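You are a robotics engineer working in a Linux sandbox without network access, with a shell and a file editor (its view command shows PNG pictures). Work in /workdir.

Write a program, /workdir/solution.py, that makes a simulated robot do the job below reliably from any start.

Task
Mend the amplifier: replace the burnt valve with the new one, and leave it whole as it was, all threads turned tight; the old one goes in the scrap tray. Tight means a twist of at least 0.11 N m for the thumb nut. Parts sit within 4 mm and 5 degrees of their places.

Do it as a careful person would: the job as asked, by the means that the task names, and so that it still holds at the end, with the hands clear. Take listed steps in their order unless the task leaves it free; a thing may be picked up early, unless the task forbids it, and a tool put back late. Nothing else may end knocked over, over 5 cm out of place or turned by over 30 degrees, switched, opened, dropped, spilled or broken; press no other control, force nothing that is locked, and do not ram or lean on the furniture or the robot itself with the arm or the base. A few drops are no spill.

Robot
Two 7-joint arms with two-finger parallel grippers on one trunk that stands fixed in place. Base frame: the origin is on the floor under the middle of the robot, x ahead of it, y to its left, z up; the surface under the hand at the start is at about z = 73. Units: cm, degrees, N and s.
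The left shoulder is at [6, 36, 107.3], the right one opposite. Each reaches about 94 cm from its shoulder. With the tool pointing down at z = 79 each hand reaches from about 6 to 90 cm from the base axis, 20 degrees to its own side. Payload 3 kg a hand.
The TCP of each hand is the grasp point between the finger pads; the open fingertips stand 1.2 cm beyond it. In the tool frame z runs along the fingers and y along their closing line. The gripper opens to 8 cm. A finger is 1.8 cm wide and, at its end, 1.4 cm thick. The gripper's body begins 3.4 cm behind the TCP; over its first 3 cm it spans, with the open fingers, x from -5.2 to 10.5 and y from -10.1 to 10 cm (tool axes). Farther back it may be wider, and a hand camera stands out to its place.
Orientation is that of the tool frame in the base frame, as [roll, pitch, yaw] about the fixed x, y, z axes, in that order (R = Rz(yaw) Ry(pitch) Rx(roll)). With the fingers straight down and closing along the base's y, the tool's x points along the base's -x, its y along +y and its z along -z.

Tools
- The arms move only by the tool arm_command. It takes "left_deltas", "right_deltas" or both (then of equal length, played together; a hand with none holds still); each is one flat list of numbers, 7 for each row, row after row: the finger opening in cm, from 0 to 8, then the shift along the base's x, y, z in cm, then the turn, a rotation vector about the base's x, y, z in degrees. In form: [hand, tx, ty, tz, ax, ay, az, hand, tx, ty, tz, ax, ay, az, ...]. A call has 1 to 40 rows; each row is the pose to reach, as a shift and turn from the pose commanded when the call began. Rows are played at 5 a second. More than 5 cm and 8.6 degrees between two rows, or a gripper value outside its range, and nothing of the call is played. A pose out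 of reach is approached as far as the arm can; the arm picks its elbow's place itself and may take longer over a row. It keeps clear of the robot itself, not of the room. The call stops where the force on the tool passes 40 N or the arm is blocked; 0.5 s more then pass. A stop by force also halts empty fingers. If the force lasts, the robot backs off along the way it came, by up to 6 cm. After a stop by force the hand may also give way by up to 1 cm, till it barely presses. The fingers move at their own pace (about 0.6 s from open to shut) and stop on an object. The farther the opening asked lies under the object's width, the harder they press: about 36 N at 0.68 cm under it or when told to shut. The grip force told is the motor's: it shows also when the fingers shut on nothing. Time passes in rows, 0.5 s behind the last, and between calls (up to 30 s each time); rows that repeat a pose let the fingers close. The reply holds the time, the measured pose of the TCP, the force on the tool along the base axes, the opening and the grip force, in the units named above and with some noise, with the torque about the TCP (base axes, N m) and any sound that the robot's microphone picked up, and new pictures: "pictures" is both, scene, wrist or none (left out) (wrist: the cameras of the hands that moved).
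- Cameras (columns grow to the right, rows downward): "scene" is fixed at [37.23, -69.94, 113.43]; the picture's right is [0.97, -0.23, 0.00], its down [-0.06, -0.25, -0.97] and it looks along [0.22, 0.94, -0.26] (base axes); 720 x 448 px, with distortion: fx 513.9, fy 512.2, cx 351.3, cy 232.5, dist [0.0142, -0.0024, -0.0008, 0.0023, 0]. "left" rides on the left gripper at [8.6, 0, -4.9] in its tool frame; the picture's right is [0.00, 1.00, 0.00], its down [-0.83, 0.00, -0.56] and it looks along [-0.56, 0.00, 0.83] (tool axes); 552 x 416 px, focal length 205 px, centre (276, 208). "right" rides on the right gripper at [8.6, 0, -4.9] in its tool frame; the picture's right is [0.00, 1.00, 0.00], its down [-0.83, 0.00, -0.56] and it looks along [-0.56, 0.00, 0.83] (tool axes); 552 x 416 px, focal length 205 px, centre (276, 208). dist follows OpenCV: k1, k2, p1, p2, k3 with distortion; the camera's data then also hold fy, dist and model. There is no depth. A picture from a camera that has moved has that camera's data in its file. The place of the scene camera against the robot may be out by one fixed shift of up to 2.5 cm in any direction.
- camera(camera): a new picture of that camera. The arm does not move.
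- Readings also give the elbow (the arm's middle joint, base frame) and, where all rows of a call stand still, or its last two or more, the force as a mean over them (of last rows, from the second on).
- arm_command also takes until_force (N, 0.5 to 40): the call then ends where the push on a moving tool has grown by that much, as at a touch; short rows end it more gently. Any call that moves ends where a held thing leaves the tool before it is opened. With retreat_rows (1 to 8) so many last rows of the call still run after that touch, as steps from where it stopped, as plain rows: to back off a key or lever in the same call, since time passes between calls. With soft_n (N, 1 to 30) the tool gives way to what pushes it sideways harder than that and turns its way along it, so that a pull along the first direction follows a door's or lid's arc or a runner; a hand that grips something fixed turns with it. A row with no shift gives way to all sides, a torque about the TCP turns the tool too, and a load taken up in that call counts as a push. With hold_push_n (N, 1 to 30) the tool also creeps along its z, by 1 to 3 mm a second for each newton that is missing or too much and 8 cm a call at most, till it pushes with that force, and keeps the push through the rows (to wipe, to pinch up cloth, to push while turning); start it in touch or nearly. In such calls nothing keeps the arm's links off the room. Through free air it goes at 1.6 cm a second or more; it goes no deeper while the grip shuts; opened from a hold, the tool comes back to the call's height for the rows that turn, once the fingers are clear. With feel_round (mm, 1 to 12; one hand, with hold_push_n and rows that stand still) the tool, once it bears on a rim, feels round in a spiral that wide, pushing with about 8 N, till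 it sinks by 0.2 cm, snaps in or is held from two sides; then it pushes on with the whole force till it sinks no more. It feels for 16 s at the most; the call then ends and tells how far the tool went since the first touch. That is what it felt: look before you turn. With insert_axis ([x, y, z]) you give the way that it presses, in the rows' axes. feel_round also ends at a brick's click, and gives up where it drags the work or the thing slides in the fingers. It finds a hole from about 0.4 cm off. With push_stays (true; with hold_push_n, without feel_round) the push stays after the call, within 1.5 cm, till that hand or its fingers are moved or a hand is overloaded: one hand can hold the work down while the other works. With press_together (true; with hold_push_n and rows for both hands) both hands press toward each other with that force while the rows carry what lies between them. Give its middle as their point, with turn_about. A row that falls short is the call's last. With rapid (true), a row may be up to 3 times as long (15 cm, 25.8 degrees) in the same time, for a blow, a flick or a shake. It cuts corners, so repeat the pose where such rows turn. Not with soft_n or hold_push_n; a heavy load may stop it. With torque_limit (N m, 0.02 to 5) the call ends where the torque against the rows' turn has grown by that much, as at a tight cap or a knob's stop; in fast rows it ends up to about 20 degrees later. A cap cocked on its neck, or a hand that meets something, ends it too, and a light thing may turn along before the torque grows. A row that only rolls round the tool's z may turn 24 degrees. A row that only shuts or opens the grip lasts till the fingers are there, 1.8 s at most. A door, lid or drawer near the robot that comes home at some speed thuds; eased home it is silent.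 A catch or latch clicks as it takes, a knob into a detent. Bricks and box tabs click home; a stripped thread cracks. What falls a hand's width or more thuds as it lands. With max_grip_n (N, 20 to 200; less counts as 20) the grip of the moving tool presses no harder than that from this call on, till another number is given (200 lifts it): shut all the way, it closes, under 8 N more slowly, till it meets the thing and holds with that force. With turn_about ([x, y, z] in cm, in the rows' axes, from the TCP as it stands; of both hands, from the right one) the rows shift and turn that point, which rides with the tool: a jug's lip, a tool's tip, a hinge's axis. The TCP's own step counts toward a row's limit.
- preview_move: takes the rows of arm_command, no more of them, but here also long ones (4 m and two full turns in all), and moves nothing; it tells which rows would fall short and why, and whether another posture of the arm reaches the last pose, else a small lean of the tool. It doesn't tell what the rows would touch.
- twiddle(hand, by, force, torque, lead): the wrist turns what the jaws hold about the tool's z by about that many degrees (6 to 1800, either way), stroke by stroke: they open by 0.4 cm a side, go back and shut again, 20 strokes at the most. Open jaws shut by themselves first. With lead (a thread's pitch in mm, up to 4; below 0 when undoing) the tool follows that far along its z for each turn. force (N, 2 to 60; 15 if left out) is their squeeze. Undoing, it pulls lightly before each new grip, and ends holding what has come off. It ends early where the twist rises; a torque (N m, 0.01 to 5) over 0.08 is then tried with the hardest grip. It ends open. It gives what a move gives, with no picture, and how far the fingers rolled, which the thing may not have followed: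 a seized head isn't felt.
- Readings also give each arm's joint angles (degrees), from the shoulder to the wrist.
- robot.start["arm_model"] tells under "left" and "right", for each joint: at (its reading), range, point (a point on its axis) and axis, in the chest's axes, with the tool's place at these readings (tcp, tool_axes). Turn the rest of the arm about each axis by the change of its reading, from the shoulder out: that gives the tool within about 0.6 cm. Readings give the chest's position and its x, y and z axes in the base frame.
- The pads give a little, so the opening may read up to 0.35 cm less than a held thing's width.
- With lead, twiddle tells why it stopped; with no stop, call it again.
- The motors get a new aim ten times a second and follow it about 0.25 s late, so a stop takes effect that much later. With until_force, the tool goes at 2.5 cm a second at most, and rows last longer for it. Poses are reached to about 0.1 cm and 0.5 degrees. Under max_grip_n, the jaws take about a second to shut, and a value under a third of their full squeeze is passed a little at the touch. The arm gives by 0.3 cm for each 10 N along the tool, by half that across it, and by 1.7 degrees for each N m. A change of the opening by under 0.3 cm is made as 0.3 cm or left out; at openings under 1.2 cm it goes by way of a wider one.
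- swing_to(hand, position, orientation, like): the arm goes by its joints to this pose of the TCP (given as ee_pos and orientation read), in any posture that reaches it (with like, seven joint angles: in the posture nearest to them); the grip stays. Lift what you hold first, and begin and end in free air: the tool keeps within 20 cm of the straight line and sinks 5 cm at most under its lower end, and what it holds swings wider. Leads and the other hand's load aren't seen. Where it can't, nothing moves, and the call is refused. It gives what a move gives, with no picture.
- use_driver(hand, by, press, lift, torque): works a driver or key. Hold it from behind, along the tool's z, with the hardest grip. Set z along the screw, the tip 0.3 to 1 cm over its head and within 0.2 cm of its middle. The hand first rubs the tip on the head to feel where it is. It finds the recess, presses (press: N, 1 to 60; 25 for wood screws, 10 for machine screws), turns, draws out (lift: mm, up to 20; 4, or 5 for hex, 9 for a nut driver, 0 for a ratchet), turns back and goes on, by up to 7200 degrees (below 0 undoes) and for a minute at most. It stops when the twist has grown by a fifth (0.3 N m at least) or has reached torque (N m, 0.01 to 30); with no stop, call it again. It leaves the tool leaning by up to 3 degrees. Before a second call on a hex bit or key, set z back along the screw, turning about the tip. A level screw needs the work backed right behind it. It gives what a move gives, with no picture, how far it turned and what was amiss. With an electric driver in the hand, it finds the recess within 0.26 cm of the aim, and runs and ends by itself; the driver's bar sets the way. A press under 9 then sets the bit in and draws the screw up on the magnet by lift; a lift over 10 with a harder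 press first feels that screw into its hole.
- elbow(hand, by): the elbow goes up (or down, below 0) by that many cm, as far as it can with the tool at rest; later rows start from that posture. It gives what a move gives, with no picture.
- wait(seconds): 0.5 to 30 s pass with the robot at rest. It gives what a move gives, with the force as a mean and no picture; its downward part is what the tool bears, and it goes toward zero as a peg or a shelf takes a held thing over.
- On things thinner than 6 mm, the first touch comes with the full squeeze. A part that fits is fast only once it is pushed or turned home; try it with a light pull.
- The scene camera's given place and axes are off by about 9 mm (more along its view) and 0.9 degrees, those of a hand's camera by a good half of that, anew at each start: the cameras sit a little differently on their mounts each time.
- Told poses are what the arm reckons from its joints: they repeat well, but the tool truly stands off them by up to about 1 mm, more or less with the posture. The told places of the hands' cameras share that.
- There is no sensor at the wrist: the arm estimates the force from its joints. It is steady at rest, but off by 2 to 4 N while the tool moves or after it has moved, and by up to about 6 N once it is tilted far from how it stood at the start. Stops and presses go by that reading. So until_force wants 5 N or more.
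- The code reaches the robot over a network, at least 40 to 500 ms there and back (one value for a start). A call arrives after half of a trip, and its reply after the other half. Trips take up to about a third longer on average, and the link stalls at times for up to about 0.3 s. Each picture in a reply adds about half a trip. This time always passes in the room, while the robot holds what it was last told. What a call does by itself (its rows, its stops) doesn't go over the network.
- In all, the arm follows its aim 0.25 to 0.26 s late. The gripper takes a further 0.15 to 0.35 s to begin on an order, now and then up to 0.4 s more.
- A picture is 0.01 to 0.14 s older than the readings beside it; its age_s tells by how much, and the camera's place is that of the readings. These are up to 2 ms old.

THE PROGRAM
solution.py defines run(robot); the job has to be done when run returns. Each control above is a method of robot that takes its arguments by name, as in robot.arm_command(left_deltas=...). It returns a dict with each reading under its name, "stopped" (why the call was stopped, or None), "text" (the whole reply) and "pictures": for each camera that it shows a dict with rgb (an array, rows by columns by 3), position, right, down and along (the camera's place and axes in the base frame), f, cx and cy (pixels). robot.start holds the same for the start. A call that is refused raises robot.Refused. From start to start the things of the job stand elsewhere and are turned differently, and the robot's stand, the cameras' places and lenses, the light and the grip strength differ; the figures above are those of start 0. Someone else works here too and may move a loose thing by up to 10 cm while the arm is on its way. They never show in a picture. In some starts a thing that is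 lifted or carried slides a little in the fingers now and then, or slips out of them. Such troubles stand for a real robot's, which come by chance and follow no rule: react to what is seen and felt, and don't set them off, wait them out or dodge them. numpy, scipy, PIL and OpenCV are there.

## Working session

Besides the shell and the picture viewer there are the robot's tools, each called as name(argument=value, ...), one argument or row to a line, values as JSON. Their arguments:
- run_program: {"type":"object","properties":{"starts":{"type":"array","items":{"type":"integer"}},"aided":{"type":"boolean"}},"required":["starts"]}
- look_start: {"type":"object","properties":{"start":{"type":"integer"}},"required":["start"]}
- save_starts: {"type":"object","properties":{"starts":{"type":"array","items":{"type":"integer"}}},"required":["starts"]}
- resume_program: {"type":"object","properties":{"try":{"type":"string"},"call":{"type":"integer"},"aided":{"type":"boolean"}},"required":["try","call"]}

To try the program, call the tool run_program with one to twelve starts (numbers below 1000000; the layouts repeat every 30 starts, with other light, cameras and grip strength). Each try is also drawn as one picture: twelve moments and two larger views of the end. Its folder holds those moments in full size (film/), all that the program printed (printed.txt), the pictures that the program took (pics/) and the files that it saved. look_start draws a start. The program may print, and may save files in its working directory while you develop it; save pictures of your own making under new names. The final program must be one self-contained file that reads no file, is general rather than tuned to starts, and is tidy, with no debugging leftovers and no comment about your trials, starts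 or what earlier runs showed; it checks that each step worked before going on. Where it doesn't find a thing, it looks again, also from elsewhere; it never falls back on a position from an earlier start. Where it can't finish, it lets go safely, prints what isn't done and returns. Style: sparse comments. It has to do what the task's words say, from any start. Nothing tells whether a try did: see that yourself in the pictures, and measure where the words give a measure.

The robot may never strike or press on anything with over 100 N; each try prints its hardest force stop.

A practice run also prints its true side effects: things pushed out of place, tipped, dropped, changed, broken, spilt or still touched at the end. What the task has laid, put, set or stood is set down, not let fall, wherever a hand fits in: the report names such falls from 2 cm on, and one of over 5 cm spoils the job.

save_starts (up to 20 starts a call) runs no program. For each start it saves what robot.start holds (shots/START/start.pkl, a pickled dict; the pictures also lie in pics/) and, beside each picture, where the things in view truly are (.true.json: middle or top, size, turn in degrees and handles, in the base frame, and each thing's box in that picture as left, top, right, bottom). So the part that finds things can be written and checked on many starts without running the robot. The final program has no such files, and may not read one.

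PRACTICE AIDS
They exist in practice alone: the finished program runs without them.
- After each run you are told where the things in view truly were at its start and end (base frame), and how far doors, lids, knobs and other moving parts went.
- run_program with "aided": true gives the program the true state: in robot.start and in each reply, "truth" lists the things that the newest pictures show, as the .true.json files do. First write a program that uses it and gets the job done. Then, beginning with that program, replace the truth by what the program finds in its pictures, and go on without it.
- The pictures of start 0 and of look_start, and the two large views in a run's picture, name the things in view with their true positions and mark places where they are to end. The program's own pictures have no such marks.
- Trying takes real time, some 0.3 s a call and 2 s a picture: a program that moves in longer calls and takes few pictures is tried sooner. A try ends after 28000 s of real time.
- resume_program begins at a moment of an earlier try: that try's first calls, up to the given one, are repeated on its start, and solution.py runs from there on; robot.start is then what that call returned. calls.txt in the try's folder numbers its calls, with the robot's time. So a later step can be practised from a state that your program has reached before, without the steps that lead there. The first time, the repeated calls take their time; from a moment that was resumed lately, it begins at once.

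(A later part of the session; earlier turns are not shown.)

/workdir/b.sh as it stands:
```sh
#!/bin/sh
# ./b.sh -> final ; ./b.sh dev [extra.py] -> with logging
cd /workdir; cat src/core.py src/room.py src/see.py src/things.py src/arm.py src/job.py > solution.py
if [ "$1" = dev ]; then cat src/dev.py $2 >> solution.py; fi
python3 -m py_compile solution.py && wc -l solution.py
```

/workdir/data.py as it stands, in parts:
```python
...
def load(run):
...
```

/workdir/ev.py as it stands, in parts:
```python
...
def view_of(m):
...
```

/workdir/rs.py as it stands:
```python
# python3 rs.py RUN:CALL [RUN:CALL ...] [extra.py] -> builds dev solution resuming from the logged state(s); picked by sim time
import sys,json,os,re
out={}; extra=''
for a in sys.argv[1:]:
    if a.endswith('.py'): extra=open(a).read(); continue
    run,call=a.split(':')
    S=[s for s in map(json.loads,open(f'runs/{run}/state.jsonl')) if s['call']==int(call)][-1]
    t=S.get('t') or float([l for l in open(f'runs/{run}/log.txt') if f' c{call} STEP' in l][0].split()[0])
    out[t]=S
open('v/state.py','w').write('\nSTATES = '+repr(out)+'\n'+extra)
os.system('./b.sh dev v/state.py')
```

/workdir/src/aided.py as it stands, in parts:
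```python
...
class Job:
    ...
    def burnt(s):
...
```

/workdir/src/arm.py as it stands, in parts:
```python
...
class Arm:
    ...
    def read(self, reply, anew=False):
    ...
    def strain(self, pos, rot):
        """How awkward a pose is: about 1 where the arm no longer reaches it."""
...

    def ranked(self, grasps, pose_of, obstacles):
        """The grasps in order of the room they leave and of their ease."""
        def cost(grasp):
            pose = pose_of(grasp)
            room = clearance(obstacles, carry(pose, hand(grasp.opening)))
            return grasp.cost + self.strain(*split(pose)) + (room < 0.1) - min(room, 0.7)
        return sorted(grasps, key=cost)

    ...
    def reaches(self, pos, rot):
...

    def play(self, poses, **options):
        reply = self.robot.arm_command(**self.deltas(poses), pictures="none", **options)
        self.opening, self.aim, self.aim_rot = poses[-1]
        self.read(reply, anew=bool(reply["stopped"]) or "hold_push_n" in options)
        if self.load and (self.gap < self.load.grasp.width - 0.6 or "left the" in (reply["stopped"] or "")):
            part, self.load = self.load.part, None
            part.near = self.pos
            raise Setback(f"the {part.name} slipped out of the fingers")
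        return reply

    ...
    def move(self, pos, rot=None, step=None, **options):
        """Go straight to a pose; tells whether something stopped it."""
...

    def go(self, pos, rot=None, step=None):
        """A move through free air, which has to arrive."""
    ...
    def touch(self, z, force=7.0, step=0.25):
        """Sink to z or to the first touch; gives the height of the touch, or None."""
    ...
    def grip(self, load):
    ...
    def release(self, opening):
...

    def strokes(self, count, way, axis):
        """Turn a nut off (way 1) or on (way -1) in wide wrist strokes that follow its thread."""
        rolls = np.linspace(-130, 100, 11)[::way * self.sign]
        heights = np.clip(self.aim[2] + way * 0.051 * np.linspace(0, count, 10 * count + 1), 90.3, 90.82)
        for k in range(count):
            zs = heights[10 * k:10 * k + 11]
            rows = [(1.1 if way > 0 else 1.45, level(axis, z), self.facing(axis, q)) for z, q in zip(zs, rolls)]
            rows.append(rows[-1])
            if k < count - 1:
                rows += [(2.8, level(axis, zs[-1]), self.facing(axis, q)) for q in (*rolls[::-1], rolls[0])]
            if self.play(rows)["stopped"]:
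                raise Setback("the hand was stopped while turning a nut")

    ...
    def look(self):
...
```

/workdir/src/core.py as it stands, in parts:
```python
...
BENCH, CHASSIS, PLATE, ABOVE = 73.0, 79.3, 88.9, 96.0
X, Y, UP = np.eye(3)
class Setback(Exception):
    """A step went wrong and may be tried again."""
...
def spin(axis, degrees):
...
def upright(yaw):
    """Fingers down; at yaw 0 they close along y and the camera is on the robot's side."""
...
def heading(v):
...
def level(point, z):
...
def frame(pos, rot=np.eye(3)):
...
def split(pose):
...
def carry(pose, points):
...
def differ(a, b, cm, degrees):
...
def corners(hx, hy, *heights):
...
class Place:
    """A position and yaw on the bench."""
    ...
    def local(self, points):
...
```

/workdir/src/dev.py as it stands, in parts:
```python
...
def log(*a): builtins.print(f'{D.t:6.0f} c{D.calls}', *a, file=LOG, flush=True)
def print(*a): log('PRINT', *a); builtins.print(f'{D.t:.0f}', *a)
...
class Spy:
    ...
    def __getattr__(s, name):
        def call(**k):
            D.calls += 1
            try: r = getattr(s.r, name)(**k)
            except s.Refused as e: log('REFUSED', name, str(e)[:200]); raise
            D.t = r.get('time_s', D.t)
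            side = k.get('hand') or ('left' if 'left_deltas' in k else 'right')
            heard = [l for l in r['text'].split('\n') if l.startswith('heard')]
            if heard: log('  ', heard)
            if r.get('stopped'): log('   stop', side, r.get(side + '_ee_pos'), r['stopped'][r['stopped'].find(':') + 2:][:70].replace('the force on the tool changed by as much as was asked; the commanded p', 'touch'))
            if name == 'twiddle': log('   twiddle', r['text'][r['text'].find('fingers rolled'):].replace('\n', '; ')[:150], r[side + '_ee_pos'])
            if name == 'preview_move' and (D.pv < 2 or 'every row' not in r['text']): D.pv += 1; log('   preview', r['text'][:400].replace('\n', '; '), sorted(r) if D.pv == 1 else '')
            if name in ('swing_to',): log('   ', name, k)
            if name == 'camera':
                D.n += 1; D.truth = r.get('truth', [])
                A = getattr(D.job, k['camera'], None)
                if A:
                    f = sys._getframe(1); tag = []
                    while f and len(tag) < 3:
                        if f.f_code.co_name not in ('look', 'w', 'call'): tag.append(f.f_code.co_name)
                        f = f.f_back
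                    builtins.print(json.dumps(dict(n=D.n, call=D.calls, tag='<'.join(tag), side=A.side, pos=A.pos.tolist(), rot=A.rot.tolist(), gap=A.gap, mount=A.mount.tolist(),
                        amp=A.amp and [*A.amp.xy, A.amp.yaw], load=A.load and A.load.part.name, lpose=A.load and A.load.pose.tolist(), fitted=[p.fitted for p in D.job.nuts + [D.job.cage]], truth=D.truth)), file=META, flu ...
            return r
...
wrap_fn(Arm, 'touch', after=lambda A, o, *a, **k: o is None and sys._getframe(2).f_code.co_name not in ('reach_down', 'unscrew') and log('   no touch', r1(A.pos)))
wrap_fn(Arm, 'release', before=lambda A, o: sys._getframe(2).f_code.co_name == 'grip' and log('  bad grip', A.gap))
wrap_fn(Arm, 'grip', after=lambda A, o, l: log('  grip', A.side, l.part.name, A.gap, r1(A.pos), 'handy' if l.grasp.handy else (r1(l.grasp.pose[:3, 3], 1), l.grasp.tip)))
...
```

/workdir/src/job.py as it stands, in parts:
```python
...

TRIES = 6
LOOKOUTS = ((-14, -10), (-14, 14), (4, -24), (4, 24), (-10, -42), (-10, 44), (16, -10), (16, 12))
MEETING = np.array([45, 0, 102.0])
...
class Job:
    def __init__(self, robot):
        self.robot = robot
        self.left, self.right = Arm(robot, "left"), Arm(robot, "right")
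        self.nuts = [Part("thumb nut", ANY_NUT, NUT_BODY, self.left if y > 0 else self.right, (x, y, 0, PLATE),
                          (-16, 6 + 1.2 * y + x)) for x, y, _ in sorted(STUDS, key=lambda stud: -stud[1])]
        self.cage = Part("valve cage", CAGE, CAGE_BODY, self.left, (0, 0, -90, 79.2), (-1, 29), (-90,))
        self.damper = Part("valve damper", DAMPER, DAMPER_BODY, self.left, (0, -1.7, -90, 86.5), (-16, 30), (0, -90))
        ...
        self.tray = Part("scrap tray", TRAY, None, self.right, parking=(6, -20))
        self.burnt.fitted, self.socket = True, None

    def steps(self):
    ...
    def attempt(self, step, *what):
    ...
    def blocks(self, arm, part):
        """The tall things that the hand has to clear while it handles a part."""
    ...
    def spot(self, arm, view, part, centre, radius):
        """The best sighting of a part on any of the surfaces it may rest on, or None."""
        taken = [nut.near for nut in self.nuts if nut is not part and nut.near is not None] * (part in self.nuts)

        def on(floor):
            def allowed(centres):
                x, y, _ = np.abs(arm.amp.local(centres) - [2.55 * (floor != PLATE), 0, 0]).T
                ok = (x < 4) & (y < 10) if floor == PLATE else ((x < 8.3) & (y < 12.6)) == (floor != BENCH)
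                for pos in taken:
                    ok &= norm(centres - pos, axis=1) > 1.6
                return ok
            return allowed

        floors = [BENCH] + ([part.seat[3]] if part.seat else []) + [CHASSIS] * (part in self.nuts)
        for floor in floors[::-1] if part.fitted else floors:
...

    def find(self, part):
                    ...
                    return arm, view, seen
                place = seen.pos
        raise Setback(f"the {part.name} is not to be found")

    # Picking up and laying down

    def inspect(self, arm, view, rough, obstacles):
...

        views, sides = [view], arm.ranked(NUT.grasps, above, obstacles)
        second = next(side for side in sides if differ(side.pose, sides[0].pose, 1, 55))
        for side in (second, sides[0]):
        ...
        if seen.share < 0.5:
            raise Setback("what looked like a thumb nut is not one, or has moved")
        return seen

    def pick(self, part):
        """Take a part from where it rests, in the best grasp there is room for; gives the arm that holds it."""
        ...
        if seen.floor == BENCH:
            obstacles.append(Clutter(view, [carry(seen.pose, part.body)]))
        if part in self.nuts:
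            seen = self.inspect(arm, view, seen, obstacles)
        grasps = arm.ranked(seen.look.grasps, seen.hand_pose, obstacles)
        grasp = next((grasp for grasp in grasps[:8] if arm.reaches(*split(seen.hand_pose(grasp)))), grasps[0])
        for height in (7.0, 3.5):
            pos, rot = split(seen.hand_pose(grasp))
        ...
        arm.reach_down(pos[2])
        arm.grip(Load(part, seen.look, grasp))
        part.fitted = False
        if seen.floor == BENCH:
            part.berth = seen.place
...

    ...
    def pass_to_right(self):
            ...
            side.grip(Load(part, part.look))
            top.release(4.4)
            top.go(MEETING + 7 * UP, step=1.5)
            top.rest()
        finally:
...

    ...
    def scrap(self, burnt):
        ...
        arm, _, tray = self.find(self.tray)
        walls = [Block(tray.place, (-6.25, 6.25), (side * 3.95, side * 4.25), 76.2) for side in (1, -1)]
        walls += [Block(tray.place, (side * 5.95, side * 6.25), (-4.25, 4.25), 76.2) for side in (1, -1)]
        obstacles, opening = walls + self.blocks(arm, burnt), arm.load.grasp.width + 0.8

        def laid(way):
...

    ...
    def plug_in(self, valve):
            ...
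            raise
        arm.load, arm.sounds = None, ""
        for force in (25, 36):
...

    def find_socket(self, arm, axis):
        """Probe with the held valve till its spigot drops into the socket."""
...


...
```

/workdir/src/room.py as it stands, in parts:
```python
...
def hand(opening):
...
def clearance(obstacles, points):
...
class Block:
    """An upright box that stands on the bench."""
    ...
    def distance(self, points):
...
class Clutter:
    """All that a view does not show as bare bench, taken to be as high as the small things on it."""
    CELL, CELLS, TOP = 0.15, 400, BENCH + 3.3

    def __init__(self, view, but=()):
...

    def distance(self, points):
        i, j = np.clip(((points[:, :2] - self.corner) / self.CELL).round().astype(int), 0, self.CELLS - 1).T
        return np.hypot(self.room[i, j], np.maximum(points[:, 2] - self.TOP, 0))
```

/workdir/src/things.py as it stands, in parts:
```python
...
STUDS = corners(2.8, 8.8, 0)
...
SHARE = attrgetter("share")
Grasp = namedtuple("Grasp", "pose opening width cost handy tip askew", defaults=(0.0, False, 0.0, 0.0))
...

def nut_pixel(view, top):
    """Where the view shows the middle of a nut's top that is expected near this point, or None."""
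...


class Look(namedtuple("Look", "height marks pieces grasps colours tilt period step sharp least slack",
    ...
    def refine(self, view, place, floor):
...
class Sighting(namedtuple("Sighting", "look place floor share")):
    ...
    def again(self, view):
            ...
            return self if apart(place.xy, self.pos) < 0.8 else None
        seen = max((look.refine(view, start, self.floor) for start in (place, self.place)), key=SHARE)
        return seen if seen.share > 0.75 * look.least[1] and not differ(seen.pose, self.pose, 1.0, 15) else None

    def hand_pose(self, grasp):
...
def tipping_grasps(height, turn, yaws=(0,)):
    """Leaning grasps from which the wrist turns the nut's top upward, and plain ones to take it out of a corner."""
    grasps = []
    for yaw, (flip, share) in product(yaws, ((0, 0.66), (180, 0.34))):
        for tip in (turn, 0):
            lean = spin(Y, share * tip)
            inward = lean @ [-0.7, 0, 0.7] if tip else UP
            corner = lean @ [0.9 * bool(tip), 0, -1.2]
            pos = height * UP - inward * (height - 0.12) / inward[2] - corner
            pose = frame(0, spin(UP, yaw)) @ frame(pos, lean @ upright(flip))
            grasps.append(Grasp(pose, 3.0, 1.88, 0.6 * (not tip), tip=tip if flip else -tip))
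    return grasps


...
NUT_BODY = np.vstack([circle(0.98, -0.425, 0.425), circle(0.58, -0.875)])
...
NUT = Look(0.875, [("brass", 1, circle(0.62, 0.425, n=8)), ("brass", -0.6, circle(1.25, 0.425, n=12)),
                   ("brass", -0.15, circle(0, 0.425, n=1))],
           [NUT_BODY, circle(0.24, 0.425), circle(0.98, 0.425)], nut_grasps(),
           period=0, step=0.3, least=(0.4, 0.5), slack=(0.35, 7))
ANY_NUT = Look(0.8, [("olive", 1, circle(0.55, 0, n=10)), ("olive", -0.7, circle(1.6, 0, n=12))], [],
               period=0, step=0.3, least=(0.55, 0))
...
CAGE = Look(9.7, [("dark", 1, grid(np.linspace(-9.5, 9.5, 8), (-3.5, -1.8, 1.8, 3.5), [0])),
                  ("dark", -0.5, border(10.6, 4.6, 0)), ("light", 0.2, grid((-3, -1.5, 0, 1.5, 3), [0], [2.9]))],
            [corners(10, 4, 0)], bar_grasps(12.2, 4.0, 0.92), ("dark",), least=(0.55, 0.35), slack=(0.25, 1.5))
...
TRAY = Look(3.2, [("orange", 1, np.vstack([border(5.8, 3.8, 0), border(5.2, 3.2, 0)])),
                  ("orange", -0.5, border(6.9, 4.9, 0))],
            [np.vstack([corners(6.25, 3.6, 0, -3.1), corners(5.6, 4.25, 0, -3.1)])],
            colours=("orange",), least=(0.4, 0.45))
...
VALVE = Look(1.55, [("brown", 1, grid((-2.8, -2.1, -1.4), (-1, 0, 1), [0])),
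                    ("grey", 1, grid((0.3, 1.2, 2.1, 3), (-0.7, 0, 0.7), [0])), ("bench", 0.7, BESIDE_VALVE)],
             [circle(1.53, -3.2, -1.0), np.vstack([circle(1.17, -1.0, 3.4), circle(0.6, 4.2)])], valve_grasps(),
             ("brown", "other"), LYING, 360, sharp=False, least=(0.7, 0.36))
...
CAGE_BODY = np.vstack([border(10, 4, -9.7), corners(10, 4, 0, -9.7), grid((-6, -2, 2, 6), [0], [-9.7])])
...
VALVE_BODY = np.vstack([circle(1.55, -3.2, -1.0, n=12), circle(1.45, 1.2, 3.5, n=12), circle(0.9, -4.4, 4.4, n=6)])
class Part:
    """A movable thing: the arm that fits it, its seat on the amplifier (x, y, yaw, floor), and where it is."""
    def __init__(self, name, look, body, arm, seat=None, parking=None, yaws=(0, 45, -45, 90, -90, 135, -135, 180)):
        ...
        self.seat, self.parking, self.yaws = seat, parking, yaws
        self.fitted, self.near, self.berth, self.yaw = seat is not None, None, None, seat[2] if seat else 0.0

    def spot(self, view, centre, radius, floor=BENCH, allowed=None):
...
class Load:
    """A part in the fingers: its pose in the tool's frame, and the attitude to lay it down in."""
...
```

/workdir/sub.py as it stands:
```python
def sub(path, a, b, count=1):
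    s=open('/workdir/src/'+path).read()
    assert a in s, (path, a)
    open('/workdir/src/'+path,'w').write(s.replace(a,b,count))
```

```bash
cd /workdir
python3 - <<'E'
from sub import sub
sub('things.py','''        seen = max((look.refine(view, start, self.floor) for start in (place, self.place)), key=SHARE)
        return seen if seen.share > 0.75 * look.least[1] and not differ(seen.pose, self.pose, 1.0, 15) else None
''','''        fits = (look.refine(view, start, self.floor) for start in (place, self.place))
        return max((seen for seen in fits if seen.share > 0.75 * look.least[1]
                    and not differ(seen.pose, self.pose, 1.0, 15)), key=SHARE, default=None)
''')
sub('things.py','''    grasps = []
    for along, flip, skew, roll in product((-2.1, -1, 0, 1, 2, 3), (0, 180), (0, -10, 10, -20, 20, -30, 30, -40, 40),
                                           (0, -12, 12)):
        handy = not grasps
        rot = spin(UP, skew) @ spin(X, roll) @ upright(flip)
        askew = (3.3 + 1.8 * abs(np.sin(np.radians(skew)))) / np.cos(np.radians(skew)) - 3.3
        cost = 0.3 * (not handy) + 0.004 * abs(skew) + 0.015 * abs(roll) + 0.02 * abs(along)
        pose = frame([along, 0, 1.55] - rot[:, 2] * (0.7 if roll else 0), rot)
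        grasps.append(Grasp(pose, 4.3 + askew, 3.05, cost, handy, askew=askew))
    return grasps
''','''    """The grasp by the base, then skewed, leaning and fingertip grasps for tight corners."""
    grasps = []
    for along, flip, skew, (roll, back) in product((-2.1, -1, 0, 1, 2, 3), (0, 180), sorted(range(-40, 41, 10), key=abs),
                                                   ((0, 0), (-12, 0.7), (12, 0.7), (0, 1.58))):
        handy = not grasps
        rot = spin(UP, skew) @ spin(X, roll) @ upright(flip)
        askew = (3.3 + 1.8 * abs(np.sin(np.radians(skew)))) / np.cos(np.radians(skew)) - 3.3
        cost = 0.3 * (not handy) + 0.004 * abs(skew) + 0.02 * abs(along) + 0.3 * back ** 2
        pose = frame([along, 0, 1.55] - back * rot[:, 2], rot)
        grasps.append(Grasp(pose, 4.3 + askew, 3.05 - 0.2 * (back > 1), cost, handy, askew=askew))
    return grasps
''')
sub('things.py','''        self.fitted, self.near, self.berth, self.yaw = seat is not None, None, None, seat[2] if seat else 0.0
''','''        self.fitted, self.yaw = seat is not None, seat[2] if seat else 0.0
        self.near, self.berth, self.tried = None, None, []
''')
sub('things.py','''def nut_pixel(view, top):''','''def tray_walls(place):
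    return ([Block(place, (-6.25, 6.25), (side * 3.95, side * 4.25), 76.2) for side in (1, -1)]
            + [Block(place, (side * 5.95, side * 6.25), (-4.25, 4.25), 76.2) for side in (1, -1)])


def nut_pixel(view, top):''')
sub('room.py','''    """All that a view does not show as bare bench, taken to be as high as the small things on it."""
    CELL, CELLS, TOP = 0.15, 400, BENCH + 3.3
''','''    """All that a view does not show as bare bench: surely in the way up to LOW, and perhaps up to TOP."""
    CELL, CELLS, LOW, TOP = 0.15, 400, BENCH + 1.9, BENCH + 3.3
''')
sub('room.py','''        return np.hypot(self.room[i, j], np.maximum(points[:, 2] - self.TOP, 0))
''','''        z = points[:, 2]
        return np.maximum(np.hypot(self.room[i, j], np.maximum(z - self.TOP, 0)), 0.2 * (z > self.LOW))
''')
sub('arm.py','''    def ranked(self, grasps, pose_of, obstacles):
        """The grasps in order of the room they leave and of their ease."""
        def cost(grasp):
            pose = pose_of(grasp)
            room = clearance(obstacles, carry(pose, hand(grasp.opening)))
            return grasp.cost + self.strain(*split(pose)) + (room < 0.1) - min(room, 0.7)
''','''    def ranked(self, grasps, pose_of, obstacles, tried=()):
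        """The grasps in order of their ease and of the room they leave; those tried in vain come later."""
        def cost(grasp):
            pose = pose_of(grasp)
            room = clearance(obstacles, carry(pose, hand(grasp.opening)))
            failures = sum(not differ(pose, other, 0.9, 15) for other in tried)
            return grasp.cost + self.strain(*split(pose)) + 1.5 * (room < 0.1) - min(room, 0.7) + 0.6 * failures
''')
sub('arm.py','''    def strokes(self''','''    def peel_off(self):
        """Let go of a standing valve with a little twist, since its glass may cling to a pad."""
        self.release(4.3)
        self.play([(4.3, self.aim, self.aim_rot @ spin(UP, roll)) for roll in (6, 12, 12, 0, -12, -12, 0, 0)])

    def strokes(self''')
sub('job.py','''        self.burnt.fitted, self.socket = True, None
''','''        self.burnt.fitted, self.socket, self.decoys = True, None, []
''')
sub('job.py','''        taken = [nut.near for nut in self.nuts if nut is not part and nut.near is not None] * (part in self.nuts)

        def on(floor):
            def allowed(centres):
                x, y, _ = np.abs(arm.amp.local(centres) - [2.55 * (floor != PLATE), 0, 0]).T
                ok = (x < 4) & (y < 10) if floor == PLATE else ((x < 8.3) & (y < 12.6)) == (floor != BENCH)
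                for pos in taken:
                    ok &= norm(centres - pos, axis=1) > 1.6
                return ok
            return allowed
''','''        taken = self.decoys + [nut.near for nut in self.nuts if nut is not part and nut.near is not None]

        def on(floor):
            def allowed(centres):
                x, y, _ = arm.amp.local(centres).T
                on_plate, on_amp = (abs(x) < 4) & (abs(y) < 10), (abs(x - 2.55) < 8.3) & (abs(y) < 12.6)
                ok = ~on_amp & (x < 21) if floor == BENCH else on_plate if floor == PLATE else on_amp
                for pos in taken if part in self.nuts else ():
                    ok &= norm(centres - pos, axis=1) > 1.6
                return ok
            return allowed
''')
sub('job.py','''                place = seen.pos
        raise Setback(f"the {part.name} is not to be found")
''','''                place = seen.pos
        self.decoys = []
        raise Setback(f"the {part.name} is not to be found")
''')
sub('job.py','''        views, sides = [view], arm.ranked(NUT.grasps, above, obstacles)
''','''        self.decoys.append(rough.pos)
        views, sides = [view], arm.ranked(NUT.grasps, above, obstacles)
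''')
sub('job.py','''is not one, or has moved")
        return seen
''','''is not one, or has moved")
        self.decoys.pop()
        return seen
''')
sub('job.py','''            obstacles.append(Clutter(view, [carry(seen.pose, part.body)]))
''','''            tray = TRAY.spot(view, seen.pos, 14)
            obstacles += [Clutter(view, [carry(seen.pose, part.body)])] + (tray_walls(tray.place) if tray else [])
''')
sub('job.py','''        grasps = arm.ranked(seen.look.grasps, seen.hand_pose, obstacles)
        grasp = next((grasp for grasp in grasps[:8] if arm.reaches(*split(seen.hand_pose(grasp)))), grasps[0])
''','''        grasps = arm.ranked(seen.look.grasps, seen.hand_pose, obstacles, part.tried)
        grasp = next((grasp for grasp in grasps[:8] if arm.reaches(*split(seen.hand_pose(grasp)))), grasps[0])
        part.tried.append(seen.hand_pose(grasp))
''')
sub('job.py','''        arm.grip(Load(part, seen.look, grasp))
        part.fitted = False
''','''        arm.grip(Load(part, seen.look, grasp))
        part.fitted, part.tried = False, []
''')
sub('job.py','''        walls = [Block(tray.place, (-6.25, 6.25), (side * 3.95, side * 4.25), 76.2) for side in (1, -1)]
        walls += [Block(tray.place, (side * 5.95, side * 6.25), (-4.25, 4.25), 76.2) for side in (1, -1)]
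        obstacles, opening = walls + self.blocks(arm, burnt), arm.load.grasp.width + 0.8
''','''        obstacles, opening = tray_walls(tray.place) + self.blocks(arm, burnt), arm.load.grasp.width + 0.8
''')
sub('job.py','''            top.release(4.4)
            top.go(MEETING + 7 * UP, step=1.5)
''','''            top.peel_off()
            top.go(MEETING + 7 * UP, step=1.5)
''')
s=open('src/job.py').read()
a=s.index('        arm.load, arm.sounds = None, ""'); b=s.index('    def find_socket')
s=s[:a]+'''        self.press_home(arm, axis)

    def press_home(self, arm, axis):
        """Push the held valve down till it snaps in, let go, and feel where its top stands."""
        load, arm.load, arm.sounds = arm.load, None, ""
        for force in (25, 36):
            if "snap" not in arm.sounds:
                arm.move(level(arm.aim, 84.6), step=0.15, until_force=force)
                arm.go(level(arm.aim, 85.6))
        arm.peel_off()
        arm.go(level(axis, 91), step=1.5)
        arm.release(0.0)
        if arm.gap > 2:
            arm.load, load.part.fitted = load, False
            raise Setback("the new valve came out again with the fingers")
        top = arm.touch(88.2, step=0.2)
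        if top is not None and "snap" not in arm.sounds.rpartition("pop")[2]:
            arm.move(level(axis, 87.6), step=0.15, until_force=36)
        arm.go(level(axis, 91))
        if top is None or top > 88.85 and "snap" not in arm.sounds.rpartition("pop")[2]:
            raise Setback("the new valve has not snapped home")

'''+s[b:]
open('src/job.py','w').write(s)
E
cat > t28.py <<'E'
from ev import *
import time
class A(Arm):
    def __init__(s,side): s.sign=1 if side=='left' else -1; s.shoulder=np.array([6,36*s.sign])
class J(Job):
    def __init__(s): 
        s.nuts=[Part('n',ANY_NUT,NUT_BODY,None,(x,y,0,PLATE)) for x,y,_ in STUDS]
        for n in s.nuts: n.fitted=False
        s.cage=Part('c',CAGE,CAGE_BODY,None); s.cage.berth=None
for run,n,pl in (('023_start25',53,Place([60.15,-12.69],128.5)),('023_start19',62,Place([66.28,-23.65],335.5)),('023_start10',49,Place([58.7,-19.16],262.6))):
    M={m['n']:m for m in load('runs/'+run)}; m=M[n]; v=view_of(m)
    arm=A('right'); arm.amp=Place(m['amp'],m['amp'][2]); seen=Sighting(VALVE,pl,BENCH,1)
    t=time.time(); tray=TRAY.spot(v,seen.pos,14); print('tray',tray and tray.place.xy,time.time()-t)
    obs=J().blocks(arm,None)+[Clutter(v,[carry(seen.pose,VALVE_BODY)])]+(tray_walls(tray.place) if tray else [])
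    t=time.time(); gs=arm.ranked(VALVE.grasps,seen.hand_pose,obs); print(time.time()-t)
    for g in gs[:5]:
        p=seen.hand_pose(g); pts=carry(p,hand(g.opening))
        print(np.round(g.pose[:3,3],2),round(heading(g.pose[:,1])),round(g.opening,1),round(g.cost,2),round(arm.strain(*split(p)),2),[round(float(o.distance(pts).min()),2) for o in obs])
E
python3 t28.py
```

```text
tray [ 68.37121482 -19.12731364] 0.05569124221801758
0.6614518165588379
[0.   0.   3.13] 70 5.2 1.13 0.06 [0.23, 3.42, 0.34, 0.13, 9.79, 3.04, 19.65, 1.24, 18.29, 0.2, 0.57, 3.7, 0.57, 4.58]
[-2.1   0.    3.13] 50 6.8 1.25 0.04 [1.4, 3.03, 2.67, 2.83, 8.86, 3.64, 21.18, 3.68, 21.28, 0.2, 0.41, 3.39, 0.36, 4.34]
[-2.1   0.    1.55] 50 6.8 0.5 0.04 [0.44, 2.36, 2.67, 2.83, 8.86, 3.64, 21.18, 3.68, 21.28, 0.0, 0.41, 1.86, 0.36, 2.88]
[-0.97  0.14  2.23] 80 4.7 0.51 0.07 [0.38, 3.11, 1.29, 0.35, 10.33, 4.14, 20.29, 2.26, 19.66, 0.0, 0.18, 5.05, 0.18, 2.91]
[0.05 0.14 2.23] 70 5.2 0.53 0.06 [0.06, 2.59, 0.56, 0.81, 10.81, 2.95, 19.68, 1.47, 19.06, 0.0, 0.56, 5.16, 0.56, 3.81]
tray None 0.04127383232116699
0.4805750846862793
[3.   0.   1.55] 90 4.3 0.36 0.06 [1.28, 8.14, 7.59, 3.51, 4.52, 9.49, 26.14, 8.82, 23.53, 1.65]
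[3.   0.   1.55] 80 4.7 0.4 0.07 [3.01, 8.2, 6.36, 4.72, 3.24, 8.69, 25.31, 7.27, 24.63, 1.47]
[3.   0.   1.55] -90 4.3 0.36 0.12 [1.28, 13.74, 7.59, 3.51, 0.91, 12.68, 26.14, 8.82, 23.53, 1.65]
[3.   0.   1.55] 110 5.2 0.44 0.04 [0.9, 10.03, 5.42, 3.5, 5.72, 11.51, 24.44, 6.69, 22.57, 1.81]
[3.   0.   1.55] 100 4.7 0.4 0.05 [0.67, 8.78, 6.81, 3.27, 5.05, 10.84, 25.09, 8.04, 22.83, 1.71]
tray None 0.15285730361938477
0.4755368232727051
[-2.1   0.    1.55] -90 4.3 0.34 0.03 [0.9, 0.79, 1.38, 5.36, 21.12, 2.31, 19.76, 5.5, 20.76, 0.93]
[-1.    0.    1.55] -80 4.7 0.36 0.04 [1.05, 1.35, 1.56, 5.22, 21.44, 2.77, 20.02, 5.07, 21.17, 0.45]
[-2.1   0.    1.55] -100 4.7 0.38 0.02 [0.47, 1.01, 2.03, 6.89, 20.97, 3.23, 19.96, 6.26, 21.64, 0.3]
[-1.    0.    1.55] -90 4.3 0.32 0.03 [1.42, 1.45, 2.47, 6.35, 21.26, 3.41, 20.86, 6.59, 21.84, 0.2]
[1.   0.   1.55] -90 4.3 0.32 0.04 [2.39, 2.23, 4.45, 8.22, 21.52, 5.41, 22.86, 8.32, 23.82, 0.2]
```

```bash
cd /workdir && cat > e10.py <<'E'

def experiment(robot):
    job = Job(robot)
    job.attempt(job.plug_in, job.valve)
E
python3 rs.py 023_start25:246 e10.py
```

```text
1477 solution.py
```

resume_program(
  try="023_start25",
  call=246,
  aided=true,
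)

```text
start 25: the program ran to its end; ended at 716 s after 70 calls; force stops 0; side effects: none; picture: runs/027_start25/film.png
truly, at the start (base frame, cm): valve cage middle [58.6, 4.0, 85.5], turned -90.0 degrees; valve middle [58.6, 5.2, 83.3], turned -90.0 degrees; valve middle [60.1, -12.7, 74.5], turned -153.0 degrees; thumb nut middle [55.8, 12.8, 89.5], turned -90.0 degrees; thumb nut middle [61.4, 12.8, 89.5], turned -90.0 degrees; thumb nut middle [55.8, -4.8, 89.5], turned -90.0 degrees; thumb nut middle [61.4, -4.8, 89.5], turned -90.0 degrees; burnt valve middle [58.6, -0.6, 83.3], turned -90.0 degrees; scrap top [68.3, -19.0, 73.4], turned -90.0 degrees; covered pickup middle [56.8, -32.3, 74.2], turned -94.0 degrees; valve holder middle [55.3, -17.5, 73.9], turned -90.0 degrees; open-coil pickup middle [56.8, -39.5, 74.2], turned -87.0 degrees; scrap tray middle [68.3, -19.0, 74.6], turned -90.0 degrees; tailpiece middle [71.3, -33.0, 73.7], turned -93.0 degrees; guitar bridge middle [70.8, -39.5, 73.6], turned -86.0 degrees; valve amp middle [61.2, 4.0, 81.4], turned -90.0 degrees
truly, at the end (base frame, cm): valve damper middle [42.4, 33.9, 73.7], turned 0.0 degrees; valve cage middle [57.7, 33.2, 79.3], turned -90.0 degrees; valve middle [58.6, 5.2, 83.3], turned -90.0 degrees; valve middle [58.5, -0.6, 83.3], turned 172.0 degrees; thumb nut middle [42.5, 17.7, 73.6], turned 170.0 degrees; thumb nut middle [42.6, 23.3, 73.6], turned 150.0 degrees; thumb nut middle [42.5, -3.3, 73.6], turned 118.0 degrees; thumb nut middle [42.5, 2.2, 73.6], turned 122.0 degrees; burnt valve middle [68.5, -19.0, 74.9], turned 0.0 degrees; scrap top [68.2, -19.1, 73.4], turned -90.0 degrees; valve amp middle [61.1, 4.0, 81.4], turned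 -90.0 degrees; valve holder middle [55.3, -17.5, 73.9], turned -90.0 degrees; scrap tray middle [68.2, -19.1, 74.6], turned -90.0 degrees; leaflet middle [89.8, 10.9, 86.3], turned -81.0 degrees; covered pickup middle [56.8, -32.3, 74.2], turned -94.0 degrees; open-coil pickup middle [56.8, -39.5, 74.2], turned -87.0 degrees
truly, parts that move: brown parts box right side turns from 90 (shut) to 0 (open) degrees: 0 at the start, 0 to 0 on the way, 0 at the end; brown parts box right back ear turns from 90 (shut) to 0 (open) degrees: 0 at the start, 0 to 0 on the way, 0 at the end; brown parts box right front ear turns from 90 (shut) to 0 (open) degrees: -0 at the start, -0 to -0 on the way, -0 at the end
```

```bash
cd /workdir && cut -c1-200 runs/027_start25/log.txt
```

```text
   588 c246 STEP 9 new valve
   595 c249   #1 check_amp [-0.04, 0.04] -0.1 alike 0.74
   604 c254   #3 find right VALVE [60.15, -12.66, 74.55] yaw 128.8 share 0.61 | err [0.05, 0.04] z 74.5 yaw -153.0 tilt 92
   604 c255    preview every row is in reach ['every row is in reach', 'pictures', 'stopped', 'text', 'truth']
   610 c258   #4 again VALVE [60.05, -12.56, 74.55] yaw 127.7 share 0.53 | err [-0.05, 0.14] z 74.5 yaw -153.0 tilt 92
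   612 c260   #5 again VALVE [60.14, -12.66, 74.55] yaw 127.7 share 0.57 | err [0.04, 0.04] z 74.5 yaw -153.0 tilt 92
   616 c262   grip right new valve 2.56 [60.07, -12.57, 76.21] ([0.0, 0.0, 3.1], 0.0)
   624 c267    preview every row is in reach 
   624 c267   #6 berth [41.6, -10.0] 0.0
   632 c270    stop right [41.63, -10.01, 76.29] touch
   638 c275   #7 find right VALVE [41.4, -9.93, 74.55] yaw 339.8 share 0.67 | err [0.1, -0.03] z 74.5 yaw 59.0 tilt 92
   642 c279   #8 again VALVE [41.43, -9.96, 74.55] yaw 339.3 share 0.67 | err [0.13, -0.06] z 74.5 yaw 59.0 tilt 92
   644 c281   #9 again VALVE [41.59, -10.02, 74.55] yaw 339.1 share 0.64 | err [0.29, -0.12] z 74.5 yaw 59.0 tilt 92
   649 c284   grip right new valve 3.07 [39.51, -9.21, 74.52] handy
   672 c293   grip left new valve 2.87 [45.08, 0.02, 101.99] ([0.0, 0.0, 6.6], 0.0)
   692 c302    stop left [58.68, -0.73, 85.87] touch
   698 c306   grip left new valve 2.87 [58.61, -0.7, 85.63] ([0.0, 0.0, 6.6], 0.0)
   700 c307    resid left [0.04, -0.05, 1.0] [0.0, 0.2, -0.5] [59.0, -1.0, 85.0] q7 -75.7
   703 c309    ['heard: snap']
   703 c309    resid left [-0.06, 0.01, 0.9] [-0.1, 0.0, -0.4] [59.0, -1.0, 85.0] q7 -75.9
   714 c315    stop left [58.66, -0.66, 88.91] touch
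   716 c316 END cpu 3
```

```bash
cd /workdir
python3 - <<'E'
from sub import sub
sub('things.py','3.05 - 0.2 * (back > 1)','2.7 if back > 1 else 3.05')
sub('job.py','arm.move(level(arm.aim, 84.6), step=0.15, until_force=force)','arm.move(level(arm.aim, 83.7), step=0.15, until_force=force)')
sub('job.py','arm.move(level(axis, 87.6), step=0.15, until_force=36)','arm.move(level(axis, 87), step=0.15, until_force=36)')
sub('job.py','top > 88.85','top > 89')
sub('job.py','TRIES = 6','TRIES = 7')
E
./b.sh dev; cat > lg.py <<'E'
# python3 lg.py RUN -> notable lines of each start's log
import sys,glob,re
for d in sorted(glob.glob(f'runs/{sys.argv[1]}_start*'),key=lambda d:int(d.split('start')[1])):
    L=open(d+'/log.txt').read().splitlines(); print('==',d[5:])
    step=''
    for l in L:
        if 'STEP' in l: step=l.split('STEP')[1].split()[0]
        k=any(w in l for w in ('PRINT','SLID','REFUSED','Traceback','Error','crack','bad grip','LOGBUG','swing_to','END','thud')) or ('inspect' in l and 'inspect 0' not in l) or ('stop' in l and 'touch' not in l and 'twist' not in l and 'sank' not in l and 'left the' not in l)
        if k: print(f'[{step}]',re.sub(r'\s+',' ',l)[:170])
E
```

```text
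1471 solution.py
```

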